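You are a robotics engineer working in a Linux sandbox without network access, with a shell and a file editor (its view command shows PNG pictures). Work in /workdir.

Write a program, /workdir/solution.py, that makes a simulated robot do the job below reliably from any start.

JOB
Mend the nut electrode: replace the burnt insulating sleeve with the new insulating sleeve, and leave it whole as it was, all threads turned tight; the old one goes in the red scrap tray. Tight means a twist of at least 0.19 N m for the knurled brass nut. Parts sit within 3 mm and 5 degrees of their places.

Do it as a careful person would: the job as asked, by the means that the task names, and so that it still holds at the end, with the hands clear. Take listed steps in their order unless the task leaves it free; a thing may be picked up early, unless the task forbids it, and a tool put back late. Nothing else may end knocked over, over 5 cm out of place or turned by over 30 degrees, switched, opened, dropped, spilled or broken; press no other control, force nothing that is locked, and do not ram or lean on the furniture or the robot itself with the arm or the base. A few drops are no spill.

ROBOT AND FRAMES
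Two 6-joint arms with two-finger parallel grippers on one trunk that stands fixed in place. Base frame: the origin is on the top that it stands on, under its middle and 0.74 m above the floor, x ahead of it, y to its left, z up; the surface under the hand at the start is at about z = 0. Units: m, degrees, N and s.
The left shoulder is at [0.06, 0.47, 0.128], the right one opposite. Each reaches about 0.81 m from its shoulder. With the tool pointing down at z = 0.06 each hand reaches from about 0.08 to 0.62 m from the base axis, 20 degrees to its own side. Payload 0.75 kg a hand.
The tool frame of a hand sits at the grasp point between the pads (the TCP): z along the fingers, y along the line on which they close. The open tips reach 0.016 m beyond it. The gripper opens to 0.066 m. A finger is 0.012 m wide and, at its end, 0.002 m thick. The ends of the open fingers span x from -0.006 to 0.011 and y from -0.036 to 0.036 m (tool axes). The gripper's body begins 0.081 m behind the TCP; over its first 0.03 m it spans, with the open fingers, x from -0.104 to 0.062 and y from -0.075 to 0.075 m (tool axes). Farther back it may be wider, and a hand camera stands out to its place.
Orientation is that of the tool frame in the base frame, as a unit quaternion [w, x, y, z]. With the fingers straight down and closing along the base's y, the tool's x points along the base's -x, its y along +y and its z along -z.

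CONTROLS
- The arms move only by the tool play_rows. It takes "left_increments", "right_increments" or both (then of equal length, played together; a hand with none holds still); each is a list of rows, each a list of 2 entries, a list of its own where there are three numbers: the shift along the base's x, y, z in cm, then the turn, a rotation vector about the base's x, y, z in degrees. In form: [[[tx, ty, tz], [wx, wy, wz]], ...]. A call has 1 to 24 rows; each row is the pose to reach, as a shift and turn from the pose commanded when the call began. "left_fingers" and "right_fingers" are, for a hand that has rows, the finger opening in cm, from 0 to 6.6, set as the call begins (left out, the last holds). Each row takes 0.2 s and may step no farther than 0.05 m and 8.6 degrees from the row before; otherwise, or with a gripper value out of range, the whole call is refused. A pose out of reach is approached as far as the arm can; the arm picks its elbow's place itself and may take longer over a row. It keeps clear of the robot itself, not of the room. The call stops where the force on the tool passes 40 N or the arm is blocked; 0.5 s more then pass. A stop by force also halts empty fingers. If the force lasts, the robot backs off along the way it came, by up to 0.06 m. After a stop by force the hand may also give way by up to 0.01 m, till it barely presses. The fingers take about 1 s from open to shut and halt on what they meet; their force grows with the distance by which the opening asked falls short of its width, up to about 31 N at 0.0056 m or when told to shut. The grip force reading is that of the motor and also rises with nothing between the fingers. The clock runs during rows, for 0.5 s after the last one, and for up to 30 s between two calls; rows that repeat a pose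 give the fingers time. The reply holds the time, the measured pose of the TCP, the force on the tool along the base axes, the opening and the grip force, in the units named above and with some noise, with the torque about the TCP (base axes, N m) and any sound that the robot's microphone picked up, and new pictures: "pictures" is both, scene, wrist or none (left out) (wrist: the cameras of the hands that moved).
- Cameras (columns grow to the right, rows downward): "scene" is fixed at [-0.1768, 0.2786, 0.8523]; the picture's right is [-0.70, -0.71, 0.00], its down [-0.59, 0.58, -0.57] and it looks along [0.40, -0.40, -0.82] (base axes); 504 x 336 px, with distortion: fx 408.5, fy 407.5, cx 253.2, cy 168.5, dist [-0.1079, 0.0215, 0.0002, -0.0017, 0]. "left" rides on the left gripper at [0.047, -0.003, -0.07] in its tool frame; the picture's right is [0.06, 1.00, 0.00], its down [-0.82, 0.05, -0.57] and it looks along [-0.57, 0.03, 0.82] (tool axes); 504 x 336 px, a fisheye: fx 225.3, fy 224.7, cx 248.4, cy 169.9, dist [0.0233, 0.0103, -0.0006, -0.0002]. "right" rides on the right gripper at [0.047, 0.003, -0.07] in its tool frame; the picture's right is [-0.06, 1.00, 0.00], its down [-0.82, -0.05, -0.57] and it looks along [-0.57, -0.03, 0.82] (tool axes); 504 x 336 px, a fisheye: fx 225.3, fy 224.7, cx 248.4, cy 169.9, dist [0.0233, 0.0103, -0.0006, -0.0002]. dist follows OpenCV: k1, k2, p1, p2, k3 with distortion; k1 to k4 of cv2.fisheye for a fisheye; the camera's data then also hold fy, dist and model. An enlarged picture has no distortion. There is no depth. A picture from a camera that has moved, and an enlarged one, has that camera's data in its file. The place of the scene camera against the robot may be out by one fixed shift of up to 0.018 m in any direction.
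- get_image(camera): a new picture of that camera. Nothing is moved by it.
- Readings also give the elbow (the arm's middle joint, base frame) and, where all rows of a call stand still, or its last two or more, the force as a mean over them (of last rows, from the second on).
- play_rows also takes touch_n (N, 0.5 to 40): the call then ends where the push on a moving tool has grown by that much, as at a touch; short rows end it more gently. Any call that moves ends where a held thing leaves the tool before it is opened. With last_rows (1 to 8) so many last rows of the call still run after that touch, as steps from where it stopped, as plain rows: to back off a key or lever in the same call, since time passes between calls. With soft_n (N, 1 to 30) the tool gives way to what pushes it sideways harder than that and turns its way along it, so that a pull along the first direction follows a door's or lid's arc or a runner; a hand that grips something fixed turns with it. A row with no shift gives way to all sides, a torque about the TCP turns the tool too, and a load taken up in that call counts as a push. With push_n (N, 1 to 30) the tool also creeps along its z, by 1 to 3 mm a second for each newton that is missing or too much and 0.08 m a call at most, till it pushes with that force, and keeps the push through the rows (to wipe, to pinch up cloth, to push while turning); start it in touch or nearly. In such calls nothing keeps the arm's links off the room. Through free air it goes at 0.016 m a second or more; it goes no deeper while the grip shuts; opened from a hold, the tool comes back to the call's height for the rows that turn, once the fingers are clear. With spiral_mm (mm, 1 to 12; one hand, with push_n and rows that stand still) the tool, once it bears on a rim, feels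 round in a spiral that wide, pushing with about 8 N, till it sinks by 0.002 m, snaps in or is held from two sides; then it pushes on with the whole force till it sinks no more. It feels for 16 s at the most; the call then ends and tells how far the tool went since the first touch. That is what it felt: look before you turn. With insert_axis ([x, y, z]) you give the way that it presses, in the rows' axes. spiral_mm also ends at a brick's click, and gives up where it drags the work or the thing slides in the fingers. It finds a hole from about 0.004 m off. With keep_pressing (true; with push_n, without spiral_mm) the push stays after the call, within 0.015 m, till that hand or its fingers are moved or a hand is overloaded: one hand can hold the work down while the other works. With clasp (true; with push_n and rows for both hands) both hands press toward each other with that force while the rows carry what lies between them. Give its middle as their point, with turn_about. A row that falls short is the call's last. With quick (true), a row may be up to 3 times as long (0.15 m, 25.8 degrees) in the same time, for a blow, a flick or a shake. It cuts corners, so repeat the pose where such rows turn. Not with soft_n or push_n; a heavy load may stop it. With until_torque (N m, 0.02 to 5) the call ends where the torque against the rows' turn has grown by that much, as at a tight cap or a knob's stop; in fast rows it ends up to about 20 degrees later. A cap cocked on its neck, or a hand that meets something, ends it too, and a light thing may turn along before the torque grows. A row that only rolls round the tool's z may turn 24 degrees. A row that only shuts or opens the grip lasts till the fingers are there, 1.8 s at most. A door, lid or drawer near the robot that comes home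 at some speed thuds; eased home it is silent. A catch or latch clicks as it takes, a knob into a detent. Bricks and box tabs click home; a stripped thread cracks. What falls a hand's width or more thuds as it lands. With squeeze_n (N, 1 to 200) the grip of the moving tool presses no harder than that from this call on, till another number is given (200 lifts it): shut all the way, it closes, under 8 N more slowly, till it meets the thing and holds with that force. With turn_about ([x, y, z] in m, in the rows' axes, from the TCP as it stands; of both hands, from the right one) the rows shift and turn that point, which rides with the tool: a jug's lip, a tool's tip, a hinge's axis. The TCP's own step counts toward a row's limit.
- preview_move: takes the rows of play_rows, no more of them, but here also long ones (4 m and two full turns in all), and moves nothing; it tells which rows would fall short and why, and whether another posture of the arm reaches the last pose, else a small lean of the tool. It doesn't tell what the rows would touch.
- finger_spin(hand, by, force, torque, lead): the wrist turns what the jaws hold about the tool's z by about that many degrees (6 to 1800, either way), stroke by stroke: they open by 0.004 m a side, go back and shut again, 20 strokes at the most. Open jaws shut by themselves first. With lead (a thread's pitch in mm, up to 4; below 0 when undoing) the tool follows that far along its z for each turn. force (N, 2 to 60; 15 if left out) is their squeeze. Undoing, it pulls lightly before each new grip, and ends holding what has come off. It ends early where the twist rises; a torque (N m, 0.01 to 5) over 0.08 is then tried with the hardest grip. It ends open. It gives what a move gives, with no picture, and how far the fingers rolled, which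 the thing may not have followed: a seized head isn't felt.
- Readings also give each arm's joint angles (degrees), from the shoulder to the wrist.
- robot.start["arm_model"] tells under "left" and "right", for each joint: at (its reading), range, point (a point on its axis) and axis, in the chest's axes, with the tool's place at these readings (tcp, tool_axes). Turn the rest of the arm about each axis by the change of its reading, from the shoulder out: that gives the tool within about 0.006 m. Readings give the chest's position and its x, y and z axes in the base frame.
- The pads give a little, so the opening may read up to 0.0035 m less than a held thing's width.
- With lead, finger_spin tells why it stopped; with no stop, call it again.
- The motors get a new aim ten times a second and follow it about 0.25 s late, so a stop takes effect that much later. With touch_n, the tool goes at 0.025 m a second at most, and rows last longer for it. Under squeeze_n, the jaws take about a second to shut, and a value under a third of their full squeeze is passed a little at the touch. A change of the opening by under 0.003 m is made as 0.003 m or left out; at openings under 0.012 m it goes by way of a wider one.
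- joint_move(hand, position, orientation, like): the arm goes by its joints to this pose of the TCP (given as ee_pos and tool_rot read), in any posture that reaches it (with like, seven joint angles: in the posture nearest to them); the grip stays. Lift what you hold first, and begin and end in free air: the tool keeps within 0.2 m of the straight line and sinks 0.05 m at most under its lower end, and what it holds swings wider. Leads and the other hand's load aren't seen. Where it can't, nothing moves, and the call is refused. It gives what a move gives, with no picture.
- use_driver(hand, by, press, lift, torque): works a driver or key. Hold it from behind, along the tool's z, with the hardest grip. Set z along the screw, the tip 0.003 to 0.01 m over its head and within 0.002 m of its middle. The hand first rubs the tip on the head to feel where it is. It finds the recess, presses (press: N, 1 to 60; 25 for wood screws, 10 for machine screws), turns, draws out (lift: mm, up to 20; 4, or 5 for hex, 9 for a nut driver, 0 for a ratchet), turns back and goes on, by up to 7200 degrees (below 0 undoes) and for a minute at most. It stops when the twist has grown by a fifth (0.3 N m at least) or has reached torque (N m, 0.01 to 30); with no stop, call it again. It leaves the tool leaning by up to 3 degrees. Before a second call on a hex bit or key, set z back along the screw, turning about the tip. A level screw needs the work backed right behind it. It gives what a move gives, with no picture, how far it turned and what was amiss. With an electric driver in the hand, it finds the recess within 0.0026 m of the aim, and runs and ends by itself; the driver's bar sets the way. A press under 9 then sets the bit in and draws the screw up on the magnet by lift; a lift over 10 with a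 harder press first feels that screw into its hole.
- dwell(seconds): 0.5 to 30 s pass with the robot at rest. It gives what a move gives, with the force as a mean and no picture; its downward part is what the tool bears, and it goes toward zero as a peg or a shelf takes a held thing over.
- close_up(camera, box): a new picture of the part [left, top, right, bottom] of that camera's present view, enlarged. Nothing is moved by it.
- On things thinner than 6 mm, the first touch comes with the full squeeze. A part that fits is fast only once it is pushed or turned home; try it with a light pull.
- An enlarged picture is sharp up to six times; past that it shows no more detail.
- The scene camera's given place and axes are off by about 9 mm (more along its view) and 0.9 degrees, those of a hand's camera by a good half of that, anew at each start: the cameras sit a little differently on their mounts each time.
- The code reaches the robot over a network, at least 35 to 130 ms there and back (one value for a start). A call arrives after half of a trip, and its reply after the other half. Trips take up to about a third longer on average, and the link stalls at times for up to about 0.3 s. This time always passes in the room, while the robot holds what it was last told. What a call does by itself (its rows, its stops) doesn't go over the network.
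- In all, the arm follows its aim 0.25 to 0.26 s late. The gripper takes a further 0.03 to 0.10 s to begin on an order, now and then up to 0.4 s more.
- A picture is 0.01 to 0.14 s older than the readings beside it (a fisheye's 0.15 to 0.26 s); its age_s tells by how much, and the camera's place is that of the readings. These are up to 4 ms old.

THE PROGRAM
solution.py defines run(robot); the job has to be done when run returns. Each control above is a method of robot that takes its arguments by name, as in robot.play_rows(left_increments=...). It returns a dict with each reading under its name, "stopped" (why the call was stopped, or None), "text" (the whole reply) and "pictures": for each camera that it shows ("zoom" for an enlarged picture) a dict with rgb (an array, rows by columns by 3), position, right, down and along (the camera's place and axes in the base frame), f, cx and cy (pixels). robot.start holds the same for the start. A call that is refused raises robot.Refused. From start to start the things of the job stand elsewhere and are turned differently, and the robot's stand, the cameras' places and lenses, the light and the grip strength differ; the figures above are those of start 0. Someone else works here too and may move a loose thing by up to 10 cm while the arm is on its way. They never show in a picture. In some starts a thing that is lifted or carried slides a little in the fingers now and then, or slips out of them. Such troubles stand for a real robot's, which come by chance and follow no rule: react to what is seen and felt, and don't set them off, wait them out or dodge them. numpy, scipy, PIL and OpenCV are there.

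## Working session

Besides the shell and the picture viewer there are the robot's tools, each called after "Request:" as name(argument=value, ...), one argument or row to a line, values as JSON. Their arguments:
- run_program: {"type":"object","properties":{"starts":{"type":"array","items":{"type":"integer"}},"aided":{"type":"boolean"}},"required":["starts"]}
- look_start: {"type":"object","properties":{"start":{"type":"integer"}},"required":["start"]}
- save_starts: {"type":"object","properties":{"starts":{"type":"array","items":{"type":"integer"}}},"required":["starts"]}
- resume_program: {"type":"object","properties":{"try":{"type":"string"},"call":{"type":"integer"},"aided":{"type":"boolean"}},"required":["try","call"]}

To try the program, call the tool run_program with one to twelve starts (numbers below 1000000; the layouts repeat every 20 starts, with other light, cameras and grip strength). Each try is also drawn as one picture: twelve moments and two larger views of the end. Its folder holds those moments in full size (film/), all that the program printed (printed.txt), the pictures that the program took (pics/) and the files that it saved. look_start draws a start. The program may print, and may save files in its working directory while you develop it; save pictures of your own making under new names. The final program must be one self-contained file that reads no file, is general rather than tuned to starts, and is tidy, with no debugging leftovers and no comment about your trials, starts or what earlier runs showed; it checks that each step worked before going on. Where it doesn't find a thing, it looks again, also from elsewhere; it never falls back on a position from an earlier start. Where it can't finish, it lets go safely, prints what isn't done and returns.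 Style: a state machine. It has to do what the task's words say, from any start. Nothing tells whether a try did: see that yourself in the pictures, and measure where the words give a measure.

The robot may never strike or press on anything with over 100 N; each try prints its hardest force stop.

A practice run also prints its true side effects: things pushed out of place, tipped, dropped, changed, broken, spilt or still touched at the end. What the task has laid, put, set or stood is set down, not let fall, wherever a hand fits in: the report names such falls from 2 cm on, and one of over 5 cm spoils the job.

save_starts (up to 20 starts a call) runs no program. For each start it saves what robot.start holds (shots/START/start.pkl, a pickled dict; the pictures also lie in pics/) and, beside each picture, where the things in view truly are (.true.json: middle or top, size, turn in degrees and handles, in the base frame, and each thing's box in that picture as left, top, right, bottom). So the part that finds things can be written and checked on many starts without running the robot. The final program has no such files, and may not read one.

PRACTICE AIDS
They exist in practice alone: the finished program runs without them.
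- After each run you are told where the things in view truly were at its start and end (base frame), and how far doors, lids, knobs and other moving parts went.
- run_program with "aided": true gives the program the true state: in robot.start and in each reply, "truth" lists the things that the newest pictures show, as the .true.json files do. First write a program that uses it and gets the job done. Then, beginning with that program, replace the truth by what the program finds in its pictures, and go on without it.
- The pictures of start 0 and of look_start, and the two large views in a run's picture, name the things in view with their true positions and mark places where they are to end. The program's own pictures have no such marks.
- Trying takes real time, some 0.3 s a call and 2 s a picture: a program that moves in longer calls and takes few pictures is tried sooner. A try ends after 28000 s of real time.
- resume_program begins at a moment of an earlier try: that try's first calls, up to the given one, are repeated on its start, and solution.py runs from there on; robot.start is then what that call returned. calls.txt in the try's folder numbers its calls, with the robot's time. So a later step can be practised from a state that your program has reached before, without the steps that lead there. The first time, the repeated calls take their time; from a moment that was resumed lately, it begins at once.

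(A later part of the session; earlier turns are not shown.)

```bash
cd /workdir && cat src/60_hand.py
```

```text
# ---------------------------------------------------------------- looking and handling

PADS = np.array([3.5, 0, 16.4]) * MM
WIDEST = 0.066
FULL_SQUEEZE = 200
GOOD_FIT = 0.55
LOOKOUTS = [(0.33, 65, 0), (0.33, 35, 0), (0.31, 85, -40), (0.41, 62, 70), (0.41, 62, -70), (0.36, 15, 0)]
LOOKOUT_HEIGHT = 0.32


class Hand(Arm):
    """An arm that looks at the things on the bench and handles them."""

    def __init__(self, robot, side, bench):
        super().__init__(robot, side, bench.calibration)
        self.bench = bench
        self.load, self.hold = None, None
        self.tint = None

    # ---- looking

    def zoom(self, points, margin=6):
        """An enlarged picture from the hand camera that holds these points."""
        pixels = self.lens.project(carry(inverse(self.camera), points))
        low = np.clip(pixels.min(0) - margin, 0, self.lens.size - 40)
        high = np.clip(pixels.max(0) + margin, low + 40, self.lens.size)
        reply = self.robot.close_up(camera=self.side, box=[int(v) for v in np.r_[low, high]])
        return View(reply["pictures"]["zoom"])

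    def scan(self):
        view = View(self.robot.get_image(camera=self.side)["pictures"][self.side])
        scan = Scan(view, self.camera, self.tint)
        self.tint = scan.tint
        return scan

    def solids(self, but=None):
        """The fingers, the load and the things on the bench, in the camera frame."""
        back, tool = inverse(self.camera), inverse(self.mount)
        solids = [(thing.shapes, back @ pose) for thing, pose in self.bench.placed(but)
                  if thing is not self.bench.tray]
        if self.load not in (None, but):
            solids.append((self.load.shapes, tool @ self.hold))
        return solids + [(finger_shapes(self.opening), tool)]

    def measure_fingers(self):
        """Calibrate the camera's mount on the fingers."""
        tips = [(x, side * (self.opening / 2 + 0.012), z) for x, z in ((0.01, 0.018), (-0.01, -0.005))
                for side in (1, -1)]
        view, guess = self.zoom(carry(self.tool, tips), 14), inverse(self.mount)
        fit = best_of(fit_model(view, finger_shapes(self.opening), guess, spread(5 * MM, 0.4 * DEG), search=0.012,
                                start=shifted(guess, unit(guess[:3, 3]) * depth * MM))
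                      for depth in (-6, -3, 0, 3, 6))
        if fit.support > 0.7:
            self.calibration.update(lambda: inverse(self.mount), fit)
        return fit.support > 0.7

    def measure_plate(self, search=3 * MM, tilts=(0,), guess=None):
        """Calibrate the arm on the electrode's base. False if it does not show where expected."""
        guess = self.calibration.electrode if guess is None else guess
        corners = [(x * MM, y * MM, 0.01) for x, y in rectangle(47, 62)]
        view = self.zoom(carry(guess, np.vstack([corners, drum(0.02 + search, 0.05, 0.1)])), 6 + search / MM)
        back = inverse(self.camera)
        on_base = inverse(back @ self.calibration.electrode)
        stack = [(part.shapes, frame(UP * part.seat)) for part in self.bench.stack]
        others = [(shapes, pose) for shapes, pose in self.solids() if flat_distance((on_base @ pose)[:3, 3], 0) > 1e-6]
        trust = spread(0.01 + search, 2 * DEG + np.ptp(tilts) * DEG)
        fit = best_of(fit_model(view, BASE, back @ guess, trust, others, search, riders=stack,
                                start=back @ guess @ frame(axes=turn([a * DEG, b * DEG, 0])))
                      for a in tilts for b in tilts)
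        if fit.support > 0.65:
            self.calibration.loosen(self.slot)
            self.calibration.update(lambda: inverse(self.camera) @ self.calibration.electrode, fit)
        return fit.support > 0.65

    def find_plate(self):
        """Look for the electrode's blue base from where the hand is, and calibrate the arm on it."""
        blobs = [blob for blob in self.scan().blobs("blue") if 0.003 < blob.area(0.012) < 0.02]
        for blob in sorted(blobs, key=lambda blob: -blob.bordered)[:3]:
            middle, _, along = blob.rectangle(0.012)
            guess = frame(middle, turn(UP * (along % np.pi - np.pi / 2)))
            self.calibration.suppose(guess)
            if self.measure_plate(0.015, (-4, 0, 4), guess):
                return True
        return False

    def measure(self, thing, guess, search, tilt=0.4 * DEG, depth=1.5 * MM):
        """A thing's pose, from a picture of the place where it is expected; None if it isn't there."""
        view = self.zoom(carry(guess, thing.outline(search + 0.012 * (thing is self.bench.nut))))
        back = inverse(self.camera)
        others = self.solids(thing) + [(BASE, back @ self.calibration.electrode)]
        trust = spread([search, search, depth], tilt, back[:3, :3])
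        rises, leans = np.arange(-1, 2) * 1.3 * depth, np.arange(-1, 2) * tilt if tilt > 2 * DEG else [0]
        starts = [nudged(guess, np.r_[UP * rise, self.tool[:3, 1] * angle]) for rise in rises for angle in leans]
        fit = best_of(fit_model(view, thing.shapes, back @ guess, trust, others, search, back @ start)
                      for start in starts)
        pose = self.camera @ fit.pose
        return frame(pose[:3, 3], swing(UP, pose[:3, 2])) if fit.support > GOOD_FIT else None

    def measure_load(self):
        """See how the load sits in the fingers now."""
        for search, tilt, depth in ((2 * MM, 1.5 * DEG, 1.5 * MM), (6 * MM, 8 * DEG, 5 * MM)):
            pose = self.measure(self.load, self.tool @ self.hold, search, tilt, depth)
            if pose is not None:
                self.hold = inverse(self.tool) @ pose
                return
        raise Trouble(f"the {self.load.name} doesn't show in the fingers")

    def look_for(self, thing, scan):
        """Look for a thing among the patches of its colour, and note its pose if it is found."""
        height, size = thing.height / 2, 2 * thing.radius * np.hypot(1.5 * thing.radius, 0.6 * thing.height)
        blobs = [(abs(np.log(blob.area(height) / size)), blob) for blob in scan.blobs(thing.colour)]
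        blobs = [(misfit - blob.bordered, blob) for misfit, blob in blobs if misfit < 1.3 and blob.bordered > 0.25]
        for _, blob in sorted(blobs, key=lambda entry: entry[0])[:3]:
            middle, sides, _ = blob.rectangle(height)
            if thing is self.bench.tray:
                thing.pose = frame(middle) if 0.095 < sides[0] < 0.145 and 0.115 < sides[1] < 0.165 else None
            else:
                thing.pose = self.measure(thing, frame(middle), 0.01, depth=3 * MM)
            if thing.pose is not None:
                thing.pose = frame(thing.pose[:3, 3] * [1, 1, 0])
                return True
        return False

    # ---- getting about

    def lookout(self, reach, inward, twist=0):
        """A pose high over the table, so many degrees round from straight ahead toward the middle."""
        angle = -np.sign(self.chain.shoulder[1]) * DEG
        place = self.chain.shoulder + reach * turn(UP * inward * angle)[:, 0]
        return pointing_down(np.r_[place[:2], LOOKOUT_HEIGHT], (inward + twist) * angle)

    def rise_to_lookout(self, **options):
        self.travel(self.lookout(0.33, abs(self.outward(self.tool[:3, 3])) / DEG), **options)

    def retire(self):
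        self.rise_to_lookout()
        self.move(self.lookout(*LOOKOUTS[-1]))

    def gaps(self, tool, opening, posts):
        points = hand_points(opening)
        if self.load:
            points = np.vstack([points, carry(self.hold, self.load.outline())])
        return self.bench.gaps(carry(tool, points), posts)

    def travel(self, goal, **options):
        """Go to a pose by the lowest way that keeps clear of everything."""
        start, end = self.tool, self.joints_for(goal)
        if end is None:
            raise Trouble(f"the {self.side} hand can't reach {goal[:3, 3].round(3)}")
        opening, posts = max(self.opening, options.get("fingers", 0)), self.bench.posts()
        wanted = np.minimum(np.minimum(*(self.gaps(p, opening, posts) for p in (start, goal))), MARGIN)
        routes = []
        for height in np.arange(min(start[2, 3], goal[2, 3]), LOOKOUT_HEIGHT + 0.02, 0.015):
            stops = [self.joints_for(shifted(p, UP * (height - p[2, 3]))) for p in (start, goal)
                     if height > p[2, 3] + 0.004] + [end]
            if any(stop is None for stop in stops):
                continue
            path = np.vstack([np.linspace(a, b, 14) for a, b in zip([self.joints] + stops, stops)])
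            gaps = np.min([self.gaps(self.chain.pose(q + self.offsets), opening, posts) for q in path], axis=0)
            routes.append((np.maximum(wanted - gaps, 0).sum(), stops))
            if routes[-1][0] < 3 * MM:
                break
        for stop in min(routes, key=lambda route: route[0])[1]:
            self.sweep(stop, **options)

    def best_pose(self, pose_for, place, opening, but=None):
        """Of the tool poses for all headings at a place, the one that leaves the hand most room."""
        posts, costs = self.bench.posts(but), []
        for twist in np.arange(-105, 106, 15) * DEG:
            tool = pose_for(self.outward(place) + twist)
            if self.joints_for(tool) is not None:
                lacks = np.maximum(1.5 * MARGIN - self.gaps(tool, opening, posts), 0)
                costs.append(((lacks ** 2).sum() + (6 * MM * twist) ** 2, tool))
        if not costs:
            raise Trouble(f"the {self.side} hand can't reach {place.round(3)}")
        return min(costs, key=lambda entry: entry[0])[1]

    # ---- handling

    def gripping(self, part, pose, yaw):
        """The tool pose that has an upright part between the pads."""
        return pointing_down(carry(pose, UP * part.tip), yaw) @ frame(-PADS)

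    def placing(self, place, yaw):
        """The tool pose that has the load upright with its foot at a place."""
        tool = pointing_down((0, 0, 0), yaw)
        tool = frame(axes=swing((tool @ self.hold)[:3, 2], UP) @ tool[:3, :3])
        return shifted(tool, place - (tool @ self.hold)[:3, 3])

    @property
    def foot(self):
        return (self.tool @ self.hold)[:3, 3]

    def slide_to(self, place, **options):
        """Bring the load's foot straight up or down to a place. False if something is in the way."""
        return self.glide(self.placing(place, heading(self.tool)), self.hold[:3, 3], **options)

    def shut_on(self, part, pose, squeeze=FULL_SQUEEZE):
        self.grip(0.0, squeeze_n=squeeze)
        if abs(self.opening - part.width) > 3.5 * MM:
            opening = self.opening
            self.let_go()
            raise Trouble(f"the fingers shut to {opening / MM:.0f} mm, not on the {part.name}")
        self.load, self.hold = part, inverse(self.tool) @ pose
        self.hold[1, 3] = 0.0

    def let_go(self):
        """Stop pressing and open the fingers a little."""
        self.load = None
        self.follow([self.joints])
        self.grip(min(self.opening + 0.016, WIDEST), squeeze_n=FULL_SQUEEZE)

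    def rise(self, height):
        self.move(shifted(self.tool, UP * height))

    def reach_for(self, part):
        """Bring the open fingers round a part, going by a close look at it. Returns its pose."""
        bench, pose = self.bench, self.bench.pose_of(part)
        fitted = part in bench.stack
        opening = min(part.width + 0.024, WIDEST)
        yaw = heading(self.best_pose(lambda yaw: self.gripping(part, pose, yaw), pose[:3, 3], opening, part))
        for _ in range(3):
            self.travel(shifted(self.gripping(part, pose, yaw), UP * (part.height - part.tip + 0.014)), fingers=opening)
            if fitted and not self.measure_plate():
                raise Trouble("the electrode's base doesn't show")
            guess = bench.pose_of(part) if fitted else pose
            seen = self.measure(part, guess, 2 * MM if fitted else 12 * MM)
            if seen is None:
                raise Missing(part)
            pose = frame(np.r_[seen[:2, 3], guess[2, 3]])
            if not fitted:
                part.pose = pose
            if flat_distance(carry(self.tool, PADS), pose[:3, 3]) < 5 * MM:
                break
        goal = self.gripping(part, pose, yaw)
        self.glide(goal, PADS)
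        if carry(self.tool, PADS)[2] - carry(goal, PADS)[2] > 3 * MM:
            raise Trouble(f"the fingers met something on the way down to the {part.name}")
        return pose

    def draw_out(self, place, height):
        """Draw the load up a shaft at a place till its foot is that high."""
        if not self.slide_to(np.r_[place[:2], height], force=7.0):
            raise Trouble(f"the {self.load.name} sticks")

    def hover(self, place, height):
        """Bring the load that high over a place, with the hand turned so as to fit down there."""
        yaw = heading(self.best_pose(lambda yaw: self.placing(place, yaw), place, self.opening + 0.016))
        self.travel(self.placing(np.r_[place[:2], height], yaw))

    def set_down(self, place):
        """Lower the load till it stands at a place."""
        self.slide_to(place - UP * 7 * MM)
        if abs(self.foot[2] - place[2]) > 6 * MM:
            raise Trouble(f"the {self.load.name} stopped {(self.foot[2] - place[2]) / MM:.0f} mm off its place")

    def press_home(self, seat):
        """Lower the load onto its seat, wiggling it in where it catches. False if it won't go."""
        for radius in np.array([0.8, 1.2, 1.6, 2.0, 0]) * DEG:
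            self.slide_to(seat - UP * 6 * MM)
            if self.foot[2] - seat[2] < 4 * MM:
                return True
            if radius:
                self.wiggle(radius)
        return False
```

```bash
cd /workdir && cat src/70_job.py dev/logger.py dev/x_survey.py dev/common.py
```

```text
# ---------------------------------------------------------------- the job

STROKE = 320 * DEG
SNUG_TWIST = 0.24
TIGHT_TWIST = 0.42
TRIES = 4
TIPS = np.array([0, 0, PADS[2]])


class Job:
    """The state machine. Each state is a method that returns the next state, or None at the end."""

    def __init__(self, robot):
        self.robot, self.bench = robot, Bench()
        self.hands = [Hand(robot, side, self.bench) for side in SIDES]
        self.hand = None
        self.part = None
        self.scrapped, self.tight, self.done = False, True, False
        self.failures = {}

    def run(self):
        state = self.wake
        while state:
            try:
                state = state()
            except (Trouble, self.robot.Refused) as trouble:
                state = self.after(state, trouble)

    def after(self, state, trouble):
        """The state that follows one that failed."""
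        print(f"{state.__name__}: {trouble}")
        if isinstance(trouble, Missing):
            self.lose(trouble.thing)
        step = state.__name__, self.part
        self.failures[step] = self.failures.get(step, 0) + 1
        if state == self.finish:
            return self.report
        return self.recover if self.failures[step] < TRIES and state != self.wake else self.finish

    def lose(self, thing):
        thing.pose = None

    def use(self, hand):
        """Make this the working hand, with the other one out of the way."""
        if self.hand not in (None, hand):
            self.hand.retire()
        if self.hand is not hand:
            self.hand = hand
            hand.move(hand.lookout(*LOOKOUTS[0]))
        return hand

    def hand_for(self, *places):
        """The hand that has least far to stretch for these places; the working one if there is little in it."""
        return self.use(min(self.hands, key=lambda hand: hand.reach(places).max() - 0.015 * (hand is self.hand)))

    def missing(self):
        return [thing for thing in self.bench.things
                if self.bench.pose_of(thing) is None and not (self.hand and thing is self.hand.load)]

    def wanted_next(self):
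        """The part that belongs on the electrode next, if it is ready for one."""
        stack, mended = self.bench.stack, self.bench.mended
        return mended[len(stack)] if self.scrapped and stack == mended[:len(stack)] != mended else None

    # ---- states

    def wake(self):
        """Draw both hands back out of each other's way."""
        for hand in self.hands:
            hand.anchor()
            hand.move(hand.lookout(0.33, abs(hand.outward(hand.tool[:3, 3])) / DEG))
            hand.move(hand.lookout(*LOOKOUTS[-1]))
        self.uncalibrated = list(self.hands)
        return self.choose

    def calibrate(self):
        """Find the electrode with one hand, calibrate that hand on it, and survey its side of the table."""
        hand, bench = self.use(self.uncalibrated[0]), self.bench
        for opening in (0.04, 0.025, 0.055):
            hand.grip(opening)
            if hand.measure_fingers():
                break
        for lookout in LOOKOUTS:
            hand.move(hand.lookout(*lookout), fingers=WIDEST)
            if hand.find_plate():
                break
        else:
            raise Trouble("the electrode is nowhere to be seen")
        for twist in (-55 * DEG, 55 * DEG):
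            hand.move(pointing_down(bench.axis(bench.top() + 0.05), hand.outward(bench.axis()) + twist))
            if not hand.measure_plate(0.008, (-1.5, 1.5)):
                raise Trouble("the electrode's base doesn't show from near by")
        for lookout in LOOKOUTS[:2]:
            hand.move(hand.lookout(*lookout))
            self.look_round()
        self.uncalibrated.remove(hand)
        return self.choose

    def look_round(self):
        scan = self.hand.scan()
        for thing in self.missing():
            self.hand.look_for(thing, scan)
        self.bench.note_table(scan)

    def choose(self):
        """Pick the next step from what is where."""
        bench = self.bench
        if self.uncalibrated:
            return self.calibrate
        if self.missing():
            return self.search
        if self.hand.load:
            self.part = self.hand.load
            if self.part is bench.old:
                return self.scrap
            if self.part is self.wanted_next():
                return self.fit
            return self.holster if self.part is bench.pin else self.park
        if bench.stack != bench.mended[:len(bench.stack)]:
            self.part = bench.stack[-1]
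            return self.unscrew if self.part is bench.nut else self.take_off
        if bench.nut in bench.stack and not self.tight:
            self.part = bench.nut
            return self.tighten
        self.part = self.wanted_next() if self.scrapped else bench.old
        return self.pick_up if self.part else self.inspect

    def search(self):
        """Look for what is missing, from more and more places."""
        hands = [self.hand] if self.hand.load else sorted(self.hands, key=lambda hand: hand is not self.hand)
        for hand in hands:
            self.use(hand).rise_to_lookout(**({} if hand.load else {"fingers": WIDEST}))
            for lookout in [None] + LOOKOUTS:
                if lookout:
                    hand.move(hand.lookout(*lookout))
                self.look_round()
                if not self.missing():
                    return self.choose
        raise Trouble("can't find the " + " and the ".join(thing.name for thing in self.missing()))

    def take_off(self):
        """Lift the top part off the electrode."""
        bench, part = self.bench, self.part
        goal = {bench.pin: bench.holder, bench.old: bench.tray}.get(part)
        hand = self.hand_for(bench.axis(), goal.pose[:3, 3] if goal else bench.axis())
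        hand.shut_on(part, hand.reach_for(part))
        return self.lift_clear

    def lift_clear(self):
        bench, hand = self.bench, self.hand
        if hand.load in bench.stack:
            bench.stack.remove(hand.load)
        hand.measure_load()
        guided = [part.seat + part.height for part in bench.stack if part is not bench.pin]
        if hand.load is bench.head:
            guided.append(bench.top() - 0.008)
        hand.draw_out(bench.axis(), max([BODY_TOP] + guided) + 3 * MM)
        hand.move(hand.placing(bench.axis(bench.top() + 0.014), heading(hand.tool)))
        return self.choose

    def turn_to(self, roll, height):
        """Put the open fingers round the nut at this height, with the wrist at this angle."""
        hand = self.hand
        hand.roll(roll - hand.aim[5])
        goal = pointing_down(self.bench.axis(height + self.bench.nut.tip + TIPS[2]), heading(hand.tool))
        if hand.tool[2, 3] > goal[2, 3] + 6 * MM:
            hand.glide(goal, TIPS)
        hand.settle(goal, TIPS)

    def unscrew(self):
        """Turn the nut stroke by stroke till it lifts off its thread."""
        bench, nut = self.bench, self.bench.nut
        hand = self.hand_for(bench.axis())
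        hand.travel(pointing_down(bench.axis(0.115), hand.outward(bench.axis())), fingers=0.06)
        seen = hand.measure_plate() and hand.measure(nut, bench.pose_of(nut), 2 * MM, depth=3 * MM)
        if seen is None or seen is False:
            raise Missing(nut)
        height, self.tight = np.clip(seen[2, 3], nut.seat, nut.seat + THREAD_LENGTH), False
        for _ in range(8):
            self.turn_to(-STROKE / 2, height)
            hand.shut_on(nut, frame(bench.axis(height)))
            hand.roll(20 * DEG)
            hand.roll(STROKE - 20 * DEG)
            height = min(height + THREAD_PITCH * STROKE / (2 * np.pi), nut.seat + THREAD_LENGTH)
            if height > nut.seat + 0.6 * THREAD_LENGTH and hand.slide_to(bench.axis(hand.foot[2] + 7 * MM)):
                return self.lift_clear
            hand.let_go()
        raise Trouble("the nut doesn't come off")

    def park(self):
        """Stand the load on a free spot of the table."""
        hand, part = self.hand, self.part
        spot = self.bench.free_spot(hand, self.bench.axis())
        hand.hover(spot, 0.022)
        hand.measure_load()
        hand.set_down(spot)
        return self.leave(frame(hand.foot * [1, 1, 0]))

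    def leave(self, pose):
        """Let go of the load, and see that it stays where it was put."""
        hand, part = self.hand, self.part
        hand.let_go()
        part.pose = pose
        hand.rise(part.height - part.tip + 0.018)
        seen = hand.measure(part, pose, 4 * MM)
        if seen is None:
            raise Missing(part)
        part.pose = frame(np.r_[seen[:2, 3], pose[2, 3]])
        return self.choose

    def holster(self):
        """Stand the pin in its holder."""
        hand, holder = self.hand, self.bench.holder
        for _ in range(3):
            hand.hover(holder.pose[:3, 3] + UP * HOLDER_FLOOR, holder.height + 0.018)
            seen = hand.measure(holder, holder.pose, 12 * MM)
            if seen is None:
                raise Missing(holder)
            holder.pose = frame(seen[:3, 3] * [1, 1, 0])
            if flat_distance(hand.foot, seen[:3, 3]) < 5 * MM:
                break
        hand.measure_load()
        seat = holder.pose[:3, 3] + UP * HOLDER_FLOOR
        if not hand.press_home(seat):
            raise Trouble("the pin doesn't go into its holder")
        return self.leave(frame(seat))

    def scrap(self):
        """Stand the burnt sleeve in the tray."""
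        hand, tray = self.hand, self.bench.tray
        middle = tray.pose[:3, 3]
        spot = middle + turn(UP * hand.outward(middle))[:, 0] * np.clip(0.3 - hand.reach(middle), 0, 0.03) + UP * 4 * MM
        hand.hover(spot, tray.height + 0.014)
        scan, around = hand.scan(), spot + circle(0.016, 24)
        in_sight = ~hidden_by(hand.solids(), carry(inverse(hand.camera), around))
        if scan.shows("red", around[in_sight]).sum() < max(0.75 * in_sight.sum(), 5):
            raise Missing(tray)
        hand.measure_load()
        hand.set_down(spot)
        self.part.pose = frame(np.r_[hand.foot[:2], spot[2]])
        hand.let_go()
        self.scrapped = True
        hand.rise(0.035)
        return self.choose

    def pick_up(self):
        """Take a part from the table, or the pin from its holder."""
        bench, part = self.bench, self.part
        goal = bench.tray.pose[:3, 3] if part is bench.old else bench.axis()
        hand = self.hand_for(part.pose[:3, 3], goal)
        pose = hand.reach_for(part)
        hand.shut_on(part, pose)
        part.pose = None
        if part is bench.pin:
            hand.draw_out(pose[:3, 3], bench.holder.height + 4 * MM)
        hand.rise(0.015)
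        return self.choose

    def fit(self):
        """Put the load in its place on the electrode."""
        bench, hand, part = self.bench, self.hand, self.part
        rest = part.seat + THREAD_LENGTH * (part is bench.nut)
        hand.hover(bench.axis(rest), bench.top() + 0.014)
        if not hand.measure_plate():
            raise Trouble("the electrode's base doesn't show")
        hand.measure_load()
        if not hand.press_home(bench.axis(rest)):
            raise Trouble(f"the {part.name} doesn't go home")
        hand.let_go()
        bench.stack.append(part)
        hand.rise(part.height - part.tip + 0.018)
        seen = hand.measure(part, frame(bench.axis(rest)), 2 * MM, 1.5 * DEG)
        if seen is None or abs(seen[2, 3] - rest) > 4 * MM:
            raise Missing(part)
        return self.choose

    def tighten(self):
        """Run the nut down with a grip that slips before the thread can suffer, and turn it tight."""
        bench, nut = self.bench, self.bench.nut
        hand = self.hand_for(bench.axis())
        hand.travel(pointing_down(bench.axis(0.115), hand.outward(bench.axis())), fingers=0.06)
        height, squeeze = nut.seat + THREAD_LENGTH, 10
        for _ in range(9):
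            self.turn_to(STROKE / 2, height)
            hand.shut_on(nut, frame(bench.axis(height)), squeeze)
            hand.step(hand.tool, TIPS, -2 * MM)
            snug = 0
            while hand.aim[5] > 5 * DEG - STROKE / 2 and not self.tight:
                hand.roll(-min(5 * DEG if hand.twist > SNUG_TWIST else 64 * DEG, hand.aim[5] + STROKE / 2))
                snug = snug + 1 if hand.twist > SNUG_TWIST else 0
                self.tight = snug > 1 and hand.twist > TIGHT_TWIST
                if snug > 4 and not self.tight:
                    snug, squeeze = 1, min(squeeze + 4, 30)
                    hand.grip(0.0, squeeze_n=squeeze)
            hand.let_go()
            height = max(height - THREAD_PITCH * STROKE / (2 * np.pi), nut.seat)
            if self.tight:
                break
        hand.rise(0.035)
        hand.roll(-hand.aim[5])
        seen = hand.measure_plate() and hand.measure(nut, bench.pose_of(nut), 2 * MM, depth=3 * MM)
        if not self.tight or seen is None or seen is False or seen[2, 3] - nut.seat > 2.5 * MM:
            self.tight = False
            raise Trouble("the nut isn't tight on its seat")
        return self.choose

    def inspect(self):
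        self.done = True
        return self.finish

    def recover(self):
        """After trouble, see what the hand holds, and take it up into free air."""
        hand = self.hand
        if hand.load:
            hand.grip(0.0)
            if abs(hand.opening - hand.load.width) > 4 * MM:
                hand.load = None
        if hand.tool[2, 3] < 0.2:
            clear = self.bench.top() + 0.014 if flat_distance(hand.tool[:3, 3], self.bench.axis()) < 0.04 else 0.05
            hand.rise(max(clear - (hand.foot if hand.load else carry(hand.tool, TIPS))[2], 0.005))
        if hand.adrift:
            hand.anchor()
        return self.choose

    def finish(self):
        """Put down whatever is still held, and take the hands away."""
        if self.hand:
            if self.hand.load:
                self.part = self.hand.load
                self.recover()
                self.park()
            self.hand.retire()
        return self.report

    def report(self):
        bench = self.bench
        undone = [f"the {part.name} isn't fitted" for part in bench.mended if part not in bench.stack]
        undone += ["the burnt sleeve isn't in the tray"] * (not self.scrapped) + ["the nut isn't tight"] * (not self.tight)
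        print("The electrode is mended." if self.done else "Not done: " + "; ".join(undone or ["the last check failed"]))


def run(robot):
    Job(robot).run()

import pickle, time, traceback, sys, copy
np.set_printoptions(precision=2, suppress=True, linewidth=170)
LOG=[]; SNAP={}; DEV={'note':{}}
TRUE={'burnt sleeve':'burnt insulating sleeve','new sleeve':'new insulating sleeve','guide pin':'black guide pin','copper head':'copper head','brass nut':'knurled brass nut','spatter ring':'white spatter ring','pin holder':'pin holder','scrap tray':'red scrap tray'}
def mmdeg(v): return np.r_[v[:3]*1000,v[3:]/DEG]
def extra(r): return [l for l in r['text'].split('\n') if l and not any(l.startswith(a) for a in ('time','left_','right_','chest','left joints','right joints','stops so','hardest'))]
class Logged:
    def __init__(s,robot):
        s._r=robot; s.start=robot.start; s.Refused=robot.Refused; s.truth={}; s.job=None; s.base=0; s.time=0
        LOG.append(('start',{},robot.start,{})); s.see(robot.start)
    def see(s,r):
        for t in r.get('truth',[]): s.truth[t['name']]=t
        s.time=r.get('time',s.time)
    def __getattr__(s,name):
        f=getattr(s._r,name)
        def g(**k):
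            j=s.job; pre={a.side:dict(camera=a.camera,tool=a.tool,mount=a.mount,joints=a.joints,aim=a.aim,opening=a.opening,load=a.load and a.load.name,hold=a.hold,tint=a.tint) for a in j.hands}
            r=f(**k); s.see(r)
            if extra(r) and name=='play_rows': say('   !',extra(r))
            LOG.append((name,copy.deepcopy(k),r,dict(pre,note=dict(DEV['note']),E=j.bench.calibration.electrode,state=DEV.get('state'),placed={t.name:p for t,p in j.bench.placed()})))
            return r
        return g
def say(*a): print('%4d'%(len(LOG)-1+DEV['robot'].base),*a)
def truth(thing):
    t=DEV['robot'].truth.get(TRUE[thing.name]); return '' if not t else 'T %s z%s tilt %s'%(t['centre'][:2],t.get('foot_top_z',[0])[0],t.get('tilt'))
def wrap(cls,name,before=None,after=None):
    f=getattr(cls,name)
    def g(self,*a,**k):
        c=before(self,*a,**k) if before else None
        r=f(self,*a,**k)
        if after: after(self,r,c,*a,**k)
        return r
    g.__name__=name; setattr(cls,name,g)
_best=best_of
def best_of(fits):
    f=_best(fits); DEV['fit']=f; return f
def _note(**k): DEV['note']=k
wrap(Hand,'measure',lambda h,t,g,*a,**k:_note(look=t.name,guess=g),lambda h,r,c,t,g,*a,**k:say('   see',t.name,'held' if h.load is t else '','%.2f'%DEV['fit'].support,mmdeg(step_between(frame(g[:3,3],swing(UP,g[:3,2])),h.camera@frame(DEV['fit'].pose[:3,3],h.camera[:3,:3].T@swing(UP,(h.camera@DEV['fit'].pose)[:3,2]))))[:5],'at',(h.camera@DEV['fit'].pose)[:3,3]*1000,truth(t)))
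wrap(Hand,'measure_plate',lambda h,*a,**k:(_note(look='base'),inverse(h.camera)@h.calibration.electrode)[1],lambda h,r,c,*a,**k:say('   plate',h.side,'%.2f'%DEV['fit'].support,mmdeg(step_between(c,DEV['fit'].pose)),'E',h.bench.axis()[:2]*1000))
wrap(Hand,'measure_fingers',lambda h:_note(look='fingers'),lambda h,r,c:say('   fingers',h.side,'%.2f'%DEV['fit'].support))
wrap(Hand,'look_for',None,lambda h,r,c,t,s:say('   look for',t.name,r and t.pose[:2,3]*1000,truth(t)))
wrap(Hand,'shut_on',None,lambda h,r,c,t,*a,**k:say('   shut',t.name,'%.1f'%(h.opening*1000),'hold',h.hold[:3,3]*1000,'j',h.joints/DEG))
wrap(Hand,'best_pose',None,lambda h,r,c,f,p,o,but=None:say('   heading %.0f twist %.0f'%(heading(r)/DEG,(heading(r)-h.outward(p))/DEG),'gap %.0f room gap %.0f'%(np.sort(h.gaps(r,o,h.bench.posts(but))[:-1])[0]*1000,h.gaps(r,o,h.bench.posts(but))[-1]*1000),'at',p*1000))
wrap(Arm,'glide',lambda h,*a,**k:len(LOG),lambda h,r,c,g,p,*a,**k:say('   glide',r,len(LOG)-c,'miss',(carry(h.tool,p)-carry(g,p))*1000,'push',h.push))
wrap(Arm,'wiggle',lambda h,r:h.tool[2,3],lambda h,r,c,rad:say('   WIGGLE %.1f sank %.1f'%(rad/DEG,(c-h.tool[2,3])*1000),'push',h.push))
wrap(Arm,'roll',None,lambda h,r,c,a,**k:h.load and say('   roll %.0f twist %.2f'%(a/DEG,h.twist),truth(h.load)))
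def snapshot(j):
    r=j.robot; j.robot=None
    for h in j.hands: h.robot=None
    d=dict(bench=j.bench.__dict__,job=j.__dict__)
    import io
    class P(pickle.Pickler):
        def reducer_override(s,o):
            if type(o).__module__==Job.__module__ and type(o).__name__ in globals() and not isinstance(o,type) and not callable(o): return (dict,({'__class__':type(o).__name__},),None,None,iter(o.__dict__.items()))
            return NotImplemented
    b=io.BytesIO(); P(b).dump(j); j.robot=r
    for h in j.hands: h.robot=r
    return b.getvalue()
def restore(data):
    memo={}
    def build(o):
        if id(o) in memo: return memo[id(o)]
        if isinstance(o,dict) and '__class__' in o:
            x=memo[id(o)]=object.__new__(globals()[o['__class__']]); x.__dict__.update({k:build(v) for k,v in o.items() if k!='__class__'}); return x
        if isinstance(o,list): x=memo[id(o)]=[]; x+=map(build,o); return x
        return o
    src=pickle.loads(data); return build(src)
STATES=[n for n,f in vars(Job).items() if callable(f) and f.__code__.co_argcount==1 and n not in ('run','missing','wanted_next','look_round','__init__')]
def _enter(n):
    def before(j):
        DEV['state']=n
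        if n=='choose':
            f,j.failures=j.failures,{}; SNAP[len(LOG)-1+j.robot.base]=snapshot(j); j.failures=f
        else: say('==',n,j.part and j.part.name,'t=%.0f'%j.robot.time)
    return before
for _n in STATES: wrap(Job,_n,_enter(_n))
def run(robot):
    robot=DEV['robot']=Logged(robot); t0=time.time()
    try:
        if 'RESUME' in globals():
            import base64,zlib
            j=restore(zlib.decompress(base64.b64decode(RESUME[1]))); robot.base=RESUME[0]; j.robot=robot
            for h in j.hands: h.robot=robot
            j.wake=j.choose
        else: j=Job(robot)
        robot.job=j
        if 'experiment' in globals(): experiment(j)
        else: j.run()
    except Exception: traceback.print_exc(file=sys.stdout)
    pickle.dump(LOG,open('log.pkl','wb')); pickle.dump(SNAP,open('snap.pkl','wb')); print('real time',round(time.time()-t0))
def experiment(j):
    s=j.wake()
    while j.uncalibrated: j.calibrate()
    if j.missing(): j.search()
    j.choose()
import glob,pickle,sys
for _f in sorted(glob.glob('/workdir/src/*.py')): exec(compile(open(_f).read(),_f,'exec'))
np.set_printoptions(precision=3, suppress=True, linewidth=170)
def draw(view,items,scale=2,others=()):
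    im=cv2.resize(view.rgb[:,:,::-1],None,fx=scale,fy=scale,interpolation=cv2.INTER_CUBIC)
    for i,(shapes,pose) in enumerate(items):
        _,px,n,_=visible_edges(view,shapes,pose,[x for j,x in enumerate(items) if j!=i]+list(others),gap=4)
        for p in (px+0.5)*scale-0.5: cv2.circle(im,(int(p[0]*16),int(p[1]*16)),12,[(0,255,0),(255,0,255),(0,0,255),(255,255,0),(255,0,0)][i%5],-1,cv2.LINE_AA,4)
    return im
def grid(ims,cols,out='/tmp/a.png',size=None):
    if size: ims=[cv2.resize(i,None,fx=size/max(i.shape[:2]),fy=size/max(i.shape[:2]),interpolation=cv2.INTER_AREA) for i in ims]
    H=max(i.shape[0] for i in ims); W=max(i.shape[1] for i in ims)
    ims=[cv2.copyMakeBorder(i,0,H-i.shape[0],0,W-i.shape[1],0) for i in ims]
    while len(ims)%cols: ims.append(ims[0]*0)
    cv2.imwrite(out,np.vstack([np.hstack(ims[i:i+cols]) for i in range(0,len(ims),cols)]))
def calibrate(build,P,free,obs,iters=(5,4,3,2.5,2,2),sig=1.0):
    """obs: list of dict(view, pose, trust, others, [key]); joint fit of shape parameters and poses"""
    P=dict(P); P0=dict(P)
    for reach in iters:
        n=len(free); H=np.eye(n)/sig**2; g=np.array([(P0[k]-P[k])/sig**2 for k in free]); keep=[]; rs=[]
        for o in obs:
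            v=o['view']; b=(lambda Q:build(Q,o)); oth=o.get('others',[])
            pts,px,nr,seen=visible_edges(v,b(P),o['pose'],oth)
            off,st=edge_offsets(v,px,nr,reach)
            J=pixel_jacobian(v,pts,nr,o['pose'][:3,3])
            sp=max(5*np.linalg.norm(o['pose'][:3,3])/v.f[0],0.5*MM); eye=inverse(o['pose'])[:3,3]
            S=[]
            for k in free:
                for e in (1e-5,-1e-5):
                    Q=dict(P); Q[k]+=e
                    q=np.vstack([s.outline(eye,sp)[0] for s in b(Q)])
                    if len(q)==len(seen): break
                S.append(((v.project(carry(o['pose'],q[seen]))-px)*nr).sum(1)/e)
            S=np.array(S).T
            w=st**2/(st**2+0.04**2)/(1+(off/(0.35*reach))**2)**2/(0.5*reach)**2
            A=J.T*w@J+o['trust']; B=J.T*w@S; a=J.T*w@off+o['trust']@step_between(o['pose'],o.setdefault('guess',o['pose']))
            Ai=np.linalg.inv(A); H+=S.T*w@S-B.T@Ai@B; g+=S.T*w@off-B.T@Ai@a; keep.append((Ai,B,a))
            rs.append(np.mean((np.abs(off)<1.2)&(st>0.015))); o['support']=rs[-1]
        d=np.linalg.solve(H,g)
        for k,x in zip(free,d): P[k]+=x
        for o,(Ai,B,a) in zip(obs,keep): o['pose']=nudged(o['pose'],Ai@(a-B@d))
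        print('reach',reach,'support %.3f min %.3f'%(np.mean(rs),min(rs)))
    sd=np.sqrt(np.diag(np.linalg.inv(H)))
    print({k:(round(float(P[k]),2),round(float(s),2)) for k,s in zip(free,sd)})
    return P
def plot(series,title='',size=(400,300),line=False):
    im=np.full((size[1],size[0],3),255,np.uint8); A=np.vstack([np.c_[x,y] for x,y in series]); lo,hi=A.min(0),A.max(0); d=(hi-lo)*0.05+1e-9; lo=lo-d; hi=hi+d
    P=lambda x,y:(int(40+(x-lo[0])/(hi[0]-lo[0])*(size[0]-45)),int(size[1]-18-(y-lo[1])/(hi[1]-lo[1])*(size[1]-35)))
    for k in (0,1):
        s=10**np.floor(np.log10((hi[k]-lo[k])/2)); s*=[1,2,5][int((hi[k]-lo[k])/s>7)+int((hi[k]-lo[k])/s>14)]
        for t in np.arange(np.ceil(lo[k]/s)*s,hi[k],s):
            a,b=(P(t,lo[1]),P(t,hi[1])) if k==0 else (P(lo[0],t),P(hi[0],t)); cv2.line(im,a,b,(215,215,215)); cv2.putText(im,'%g'%round(t,6),(a[0]-10,a[1]+13) if k==0 else (2,a[1]+4),0,0.38,(0,0,0))
    for i,(x,y) in enumerate(series):
        col=[(200,0,0),(0,0,220),(0,150,0),(0,150,200),(200,0,200),(100,100,100)][i%6]; pts=[P(a,b) for a,b in zip(x,y)]
        for p in pts: cv2.circle(im,p,2,col,-1)
        if line: cv2.polylines(im,[np.array(pts)],False,col)
    cv2.putText(im,title,(45,13),0,0.45,(0,0,0)); return im
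```

Request:
run_program(
  starts=[0,2,13,14],
  aided=true,
)

```text
start 0: the program ran to its end; ended at 73 s after 46 calls; force stops 0; side effects: none; picture: runs/017_start0/film.png
truly, at the start (base frame, m): new insulating sleeve middle [0.189, 0.099, 0.019], turned -161.0 degrees; black guide pin middle [0.25, 0.02, 0.096], turned -90.0 degrees; copper head middle [0.25, 0.02, 0.087], turned -90.0 degrees; white spatter ring middle [0.25, 0.02, 0.087], turned -90.0 degrees; knurled brass nut middle [0.25, 0.02, 0.07], turned -90.0 degrees; scrap top [0.162, -0.273, 0.004], turned -72.0 degrees; leaflet middle [0.476, 0.051, 0.133], turned -93.0 degrees; pin holder middle [0.27, 0.16, 0.011], turned -90.0 degrees; red scrap tray middle [0.162, -0.273, 0.015], turned -72.0 degrees
truly, at the end (base frame, m): new insulating sleeve middle [0.189, 0.099, 0.019], turned -161.0 degrees; black guide pin middle [0.25, 0.02, 0.096], turned -90.0 degrees; copper head middle [0.25, 0.02, 0.087], turned -90.0 degrees; white spatter ring middle [0.25, 0.02, 0.087], turned -90.0 degrees; knurled brass nut middle [0.25, 0.02, 0.07], turned -90.0 degrees; scrap top [0.162, -0.273, 0.004], turned -72.0 degrees; red scrap tray middle [0.162, -0.273, 0.015], turned -72.0 degrees; pin holder middle [0.27, 0.16, 0.011], turned -90.0 degrees; leaflet middle [0.476, 0.051, 0.133], turned -93.0 degrees
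   0 == wake None t=0
   6 == calibrate None t=13
   9    fingers left 1.00
  12    plate left 0.96 [0.73 2.68 8.02 0.08 3.42 1.58] E [251.34  16.75]
  14    plate left 0.98 [-3.43  7.2   2.04  0.19  0.2   0.24] E [245.06  10.67]
  16    plate left 0.99 [ 0.35 -1.03 -1.02  0.49 -0.03 -0.02] E [245.72  13.46]
  18    look for scrap tray False T [0.162, -0.273] z0.0 tilt 0
  19    see pin holder  0.67 [ 2.33 -1.8   1.31  0.14 -0.52] at [267.49 153.22   1.31] T [0.27, 0.16] z0.0 tilt 0
  19    look for pin holder [267.49 153.22] T [0.27, 0.16] z0.0 tilt 0
  20    see new sleeve  0.91 [ 0.98  0.29  0.98 -0.41 -0.02] at [186.07  93.12   0.98] T [0.189, 0.099] z0.0 tilt 0
  20    look for new sleeve [186.07  93.12] T [0.189, 0.099] z0.0 tilt 0
  22    look for scrap tray False T [0.162, -0.273] z0.0 tilt 0
  22 == calibrate None t=37
  27    fingers right 0.98
  30    plate right 0.94 [16.77  1.13  6.65 -0.    2.67 -4.1 ] E [249.87  15.21]
  32    plate right 0.95 [-2.3   5.04  1.36 -0.31 -0.   -0.  ] E [250.4   15.97]
  34    plate right 0.98 [-0.15  1.06 -0.16 -0.08 -0.02  0.05] E [252.    16.78]
  36    look for scrap tray False T [0.162, -0.273] z0.0 tilt 0
  38    look for scrap tray False T [0.162, -0.273] z0.0 tilt 0
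  38 == search None t=63
  40    look for scrap tray False T [0.162, -0.273] z0.0 tilt 0
  42    look for scrap tray False T [0.162, -0.273] z0.0 tilt 0
  44    look for scrap tray False T [0.162, -0.273] z0.0 tilt 0
  46    look for scrap tray [ 162.81 -280.88] T [0.162, -0.273] z0.0 tilt 0
real time 50

start 2: the program ran to its end; ended at 70 s after 46 calls; force stops 0; side effects: none; picture: runs/017_start2/film.png
truly, at the start (base frame, m): new insulating sleeve middle [0.059, 0.12, 0.019], turned 69.0 degrees; black guide pin middle [0.25, 0.02, 0.096], turned -90.0 degrees; copper head middle [0.25, 0.02, 0.087], turned -90.0 degrees; white spatter ring middle [0.25, 0.02, 0.087], turned -90.0 degrees; knurled brass nut middle [0.25, 0.02, 0.07], turned -90.0 degrees; scrap top [0.106, -0.243, 0.004], turned -81.0 degrees; pin holder middle [0.27, 0.16, 0.011], turned -90.0 degrees; leaflet middle [0.461, 0.01, 0.133], turned -88.0 degrees; red scrap tray middle [0.106, -0.243, 0.015], turned -81.0 degrees
truly, at the end (base frame, m): new insulating sleeve middle [0.059, 0.12, 0.019], turned 69.0 degrees; black guide pin middle [0.25, 0.02, 0.096], turned -90.0 degrees; copper head middle [0.25, 0.02, 0.087], turned -90.0 degrees; white spatter ring middle [0.25, 0.02, 0.087], turned -90.0 degrees; knurled brass nut middle [0.25, 0.02, 0.07], turned -90.0 degrees; scrap top [0.106, -0.243, 0.004], turned -81.0 degrees; red scrap tray middle [0.106, -0.243, 0.015], turned -81.0 degrees; pin holder middle [0.27, 0.16, 0.011], turned -90.0 degrees; leaflet middle [0.461, 0.01, 0.133], turned -88.0 degrees
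   0 == wake None t=0
   6 == calibrate None t=13
   9    fingers left 1.00
  12    plate left 0.99 [-0.17  4.36  2.85 -0.85  2.31  1.54] E [240.52  14.21]
  14    plate left 0.93 [0.78 0.34 0.2  0.27 0.02 0.11] E [240.82  12.81]
  16    plate left 0.98 [-0.14 -1.24 -0.72  0.25  0.01 -0.  ] E [239.86  14.89]
  18    look for scrap tray False T [0.106, -0.243] z0.0 tilt 0
  19    see pin holder  0.71 [ 1.65 -1.27  6.07 -0.18  0.12] at [260.   155.11   6.07] T [0.27, 0.16] z0.0 tilt 0
  19    look for pin holder [260.   155.11] T [0.27, 0.16] z0.0 tilt 0
  20    see new sleeve  0.90 [ 1.37 -0.63  0.43 -0.38  0.33] at [ 48.99 116.09   0.43] T [0.059, 0.12] z0.0 tilt 0
  20    look for new sleeve [ 48.99 116.09] T [0.059, 0.12] z0.0 tilt 0
  22    look for scrap tray False T [0.106, -0.243] z0.0 tilt 0
  22 == calibrate None t=36
  27    fingers right 0.99
  30    plate right 0.96 [19.52  7.33  0.64 -0.34  3.78 -0.59] E [247.19  17.71]
  32    plate right 0.97 [-0.19  1.57 -0.25  0.4   0.49  0.24] E [248.32  18.17]
  34    plate right 0.97 [-1.6   0.53 -0.98 -0.34 -0.23 -0.31] E [247.66  17.84]
  36    look for scrap tray False T [0.106, -0.243] z0.0 tilt 0
  38    look for scrap tray False T [0.106, -0.243] z0.0 tilt 0
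  38 == search None t=60
  40    look for scrap tray False T [0.106, -0.243] z0.0 tilt 0
  42    look for scrap tray False T [0.106, -0.243] z0.0 tilt 0
  44    look for scrap tray False T [0.106, -0.243] z0.0 tilt 0
  46    look for scrap tray [ 104.85 -250.06] T [0.106, -0.243] z0.0 tilt 0
real time 50

start 13: the program ran to its end; ended at 62 s after 38 calls; force stops 0; side effects: none; picture: runs/017_start13/film.png
truly, at the start (base frame, m): new insulating sleeve middle [0.035, 0.114, 0.019], turned -56.0 degrees; black guide pin middle [0.15, 0.02, 0.096], turned -90.0 degrees; copper head middle [0.15, 0.02, 0.087], turned -90.0 degrees; white spatter ring middle [0.15, 0.02, 0.087], turned -90.0 degrees; knurled brass nut middle [0.15, 0.02, 0.07], turned -90.0 degrees; scrap top [0.107, -0.156, 0.004], turned -115.0 degrees; leaflet middle [0.341, 0.07, 0.133], turned -86.0 degrees; pin holder middle [0.17, 0.16, 0.011], turned -90.0 degrees; red scrap tray middle [0.107, -0.156, 0.015], turned -115.0 degrees
truly, at the end (base frame, m): new insulating sleeve middle [0.035, 0.114, 0.019], turned -56.0 degrees; black guide pin middle [0.15, 0.02, 0.096], turned -90.0 degrees; copper head middle [0.15, 0.02, 0.087], turned -90.0 degrees; white spatter ring middle [0.15, 0.02, 0.087], turned -90.0 degrees; knurled brass nut middle [0.15, 0.02, 0.07], turned -90.0 degrees; scrap top [0.107, -0.156, 0.004], turned -115.0 degrees; leaflet middle [0.341, 0.07, 0.133], turned -86.0 degrees; red scrap tray middle [0.107, -0.156, 0.015], turned -115.0 degrees; pin holder middle [0.17, 0.16, 0.011], turned -90.0 degrees
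   0 == wake None t=0
   6 == calibrate None t=13
   9    fingers left 1.00
  12    plate left 0.99 [-1.86  4.91  1.55 -1.07  0.16 -0.6 ] E [138.58  19.9 ]
  14    plate left 0.95 [ 5.9  -4.11 -1.05  0.11  0.09 -0.15] E [146.77  20.05]
  16    plate left 0.97 [ 0.17 -0.78 -0.62  0.03  0.33  0.08] E [146.9   20.65]
  18    look for scrap tray False T [0.107, -0.156] z0.0 tilt 0
  19    see pin holder  0.85 [ 1.58 -2.81  3.22  0.02 -0.22] at [167.33 160.79   3.22] T [0.17, 0.16] z0.0 tilt 0
  19    look for pin holder [167.33 160.79] T [0.17, 0.16] z0.0 tilt 0
  20    see new sleeve  0.91 [ 1.62 -1.68 -1.32 -0.31 -0.18] at [ 32.32 114.42  -1.32] T [0.035, 0.114] z0.0 tilt 0
  20    look for new sleeve [ 32.32 114.42] T [0.035, 0.114] z0.0 tilt 0
  22    look for scrap tray [ 101.91 -158.44] T [0.107, -0.156] z0.0 tilt 0
  22 == calibrate None t=36
  27    fingers right 0.99
  30    plate right 0.99 [ 6.08 17.84  3.11 -0.82 -0.76  5.1 ] E [145.    20.02]
  32    plate right 1.00 [-2.5  -1.74  2.11  0.8   0.19  0.55] E [148.47  18.06]
  34    plate right 0.96 [-1.37 -0.98 -1.04  0.06 -0.35 -0.22] E [150.03  16.94]
real time 45

start 14: the program ran to its end; ended at 19 s after 12 calls; force stops 0; side effects: none; picture: runs/017_start14/film.png
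truly, at the start (base frame, m): new insulating sleeve middle [0.082, 0.006, 0.019], turned -145.0 degrees; black guide pin middle [0.3, -0.03, 0.096], turned -90.0 degrees; copper head middle [0.3, -0.03, 0.087], turned -90.0 degrees; white spatter ring middle [0.3, -0.03, 0.087], turned -90.0 degrees; knurled brass nut middle [0.3, -0.03, 0.07], turned -90.0 degrees; scrap top [0.202, -0.185, 0.004], turned -93.0 degrees; pin holder middle [0.32, 0.11, 0.011], turned -90.0 degrees; leaflet middle [0.512, -0.008, 0.133], turned -93.0 degrees; red scrap tray middle [0.202, -0.185, 0.015], turned -93.0 degrees
truly, at the end (base frame, m): new insulating sleeve middle [0.082, 0.006, 0.019], turned -145.0 degrees; black guide pin middle [0.3, -0.03, 0.096], turned -90.0 degrees; copper head middle [0.3, -0.03, 0.087], turned -90.0 degrees; white spatter ring middle [0.3, -0.03, 0.087], turned -90.0 degrees; knurled brass nut middle [0.3, -0.03, 0.07], turned -90.0 degrees; scrap top [0.202, -0.185, 0.004], turned -93.0 degrees; pin holder middle [0.32, 0.11, 0.011], turned -90.0 degrees; red scrap tray middle [0.202, -0.185, 0.015], turned -93.0 degrees; leaflet middle [0.512, -0.008, 0.133], turned -93.0 degrees
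   0 == wake None t=0
   6 == calibrate None t=13
   9    fingers left 1.00
  12    plate left 0.96 [0.17 3.76 7.09 0.58 1.79 0.97] E [295.71 -36.74]
Traceback (most recent call last):
  File "solution.py", line 1621, in run
    if 'experiment' in globals(): experiment(j)
                                  ~~~~~~~~~~^^^
  File "solution.py", line 1531, in experiment
    while j.uncalibrated: j.calibrate()
                          ~~~~~~~~~~~^^
  File "solution.py", line 1564, in g
    r=f(self,*a,**k)
  File "solution.py", line 1275, in calibrate
    hand.move(pointing_down(bench.axis(bench.top() + 0.05), hand.outward(bench.axis()) + twist))
    ~~~~~~~~~^^^^^^^^^^^^^^^^^^^^^^^^^^^^^^^^^^^^^^^^^^^^^^^^^^^^^^^^^^^^^^^^^^^^^^^^^^^^^^^^^^^
  File "solution.py", line 758, in move
    raise Trouble(f"the {self.side} hand can't reach {goal[:3, 3].round(3)}")
<run_path>.Trouble: the left hand can't reach [ 0.3  -0.04  0.17]
real time 13
```

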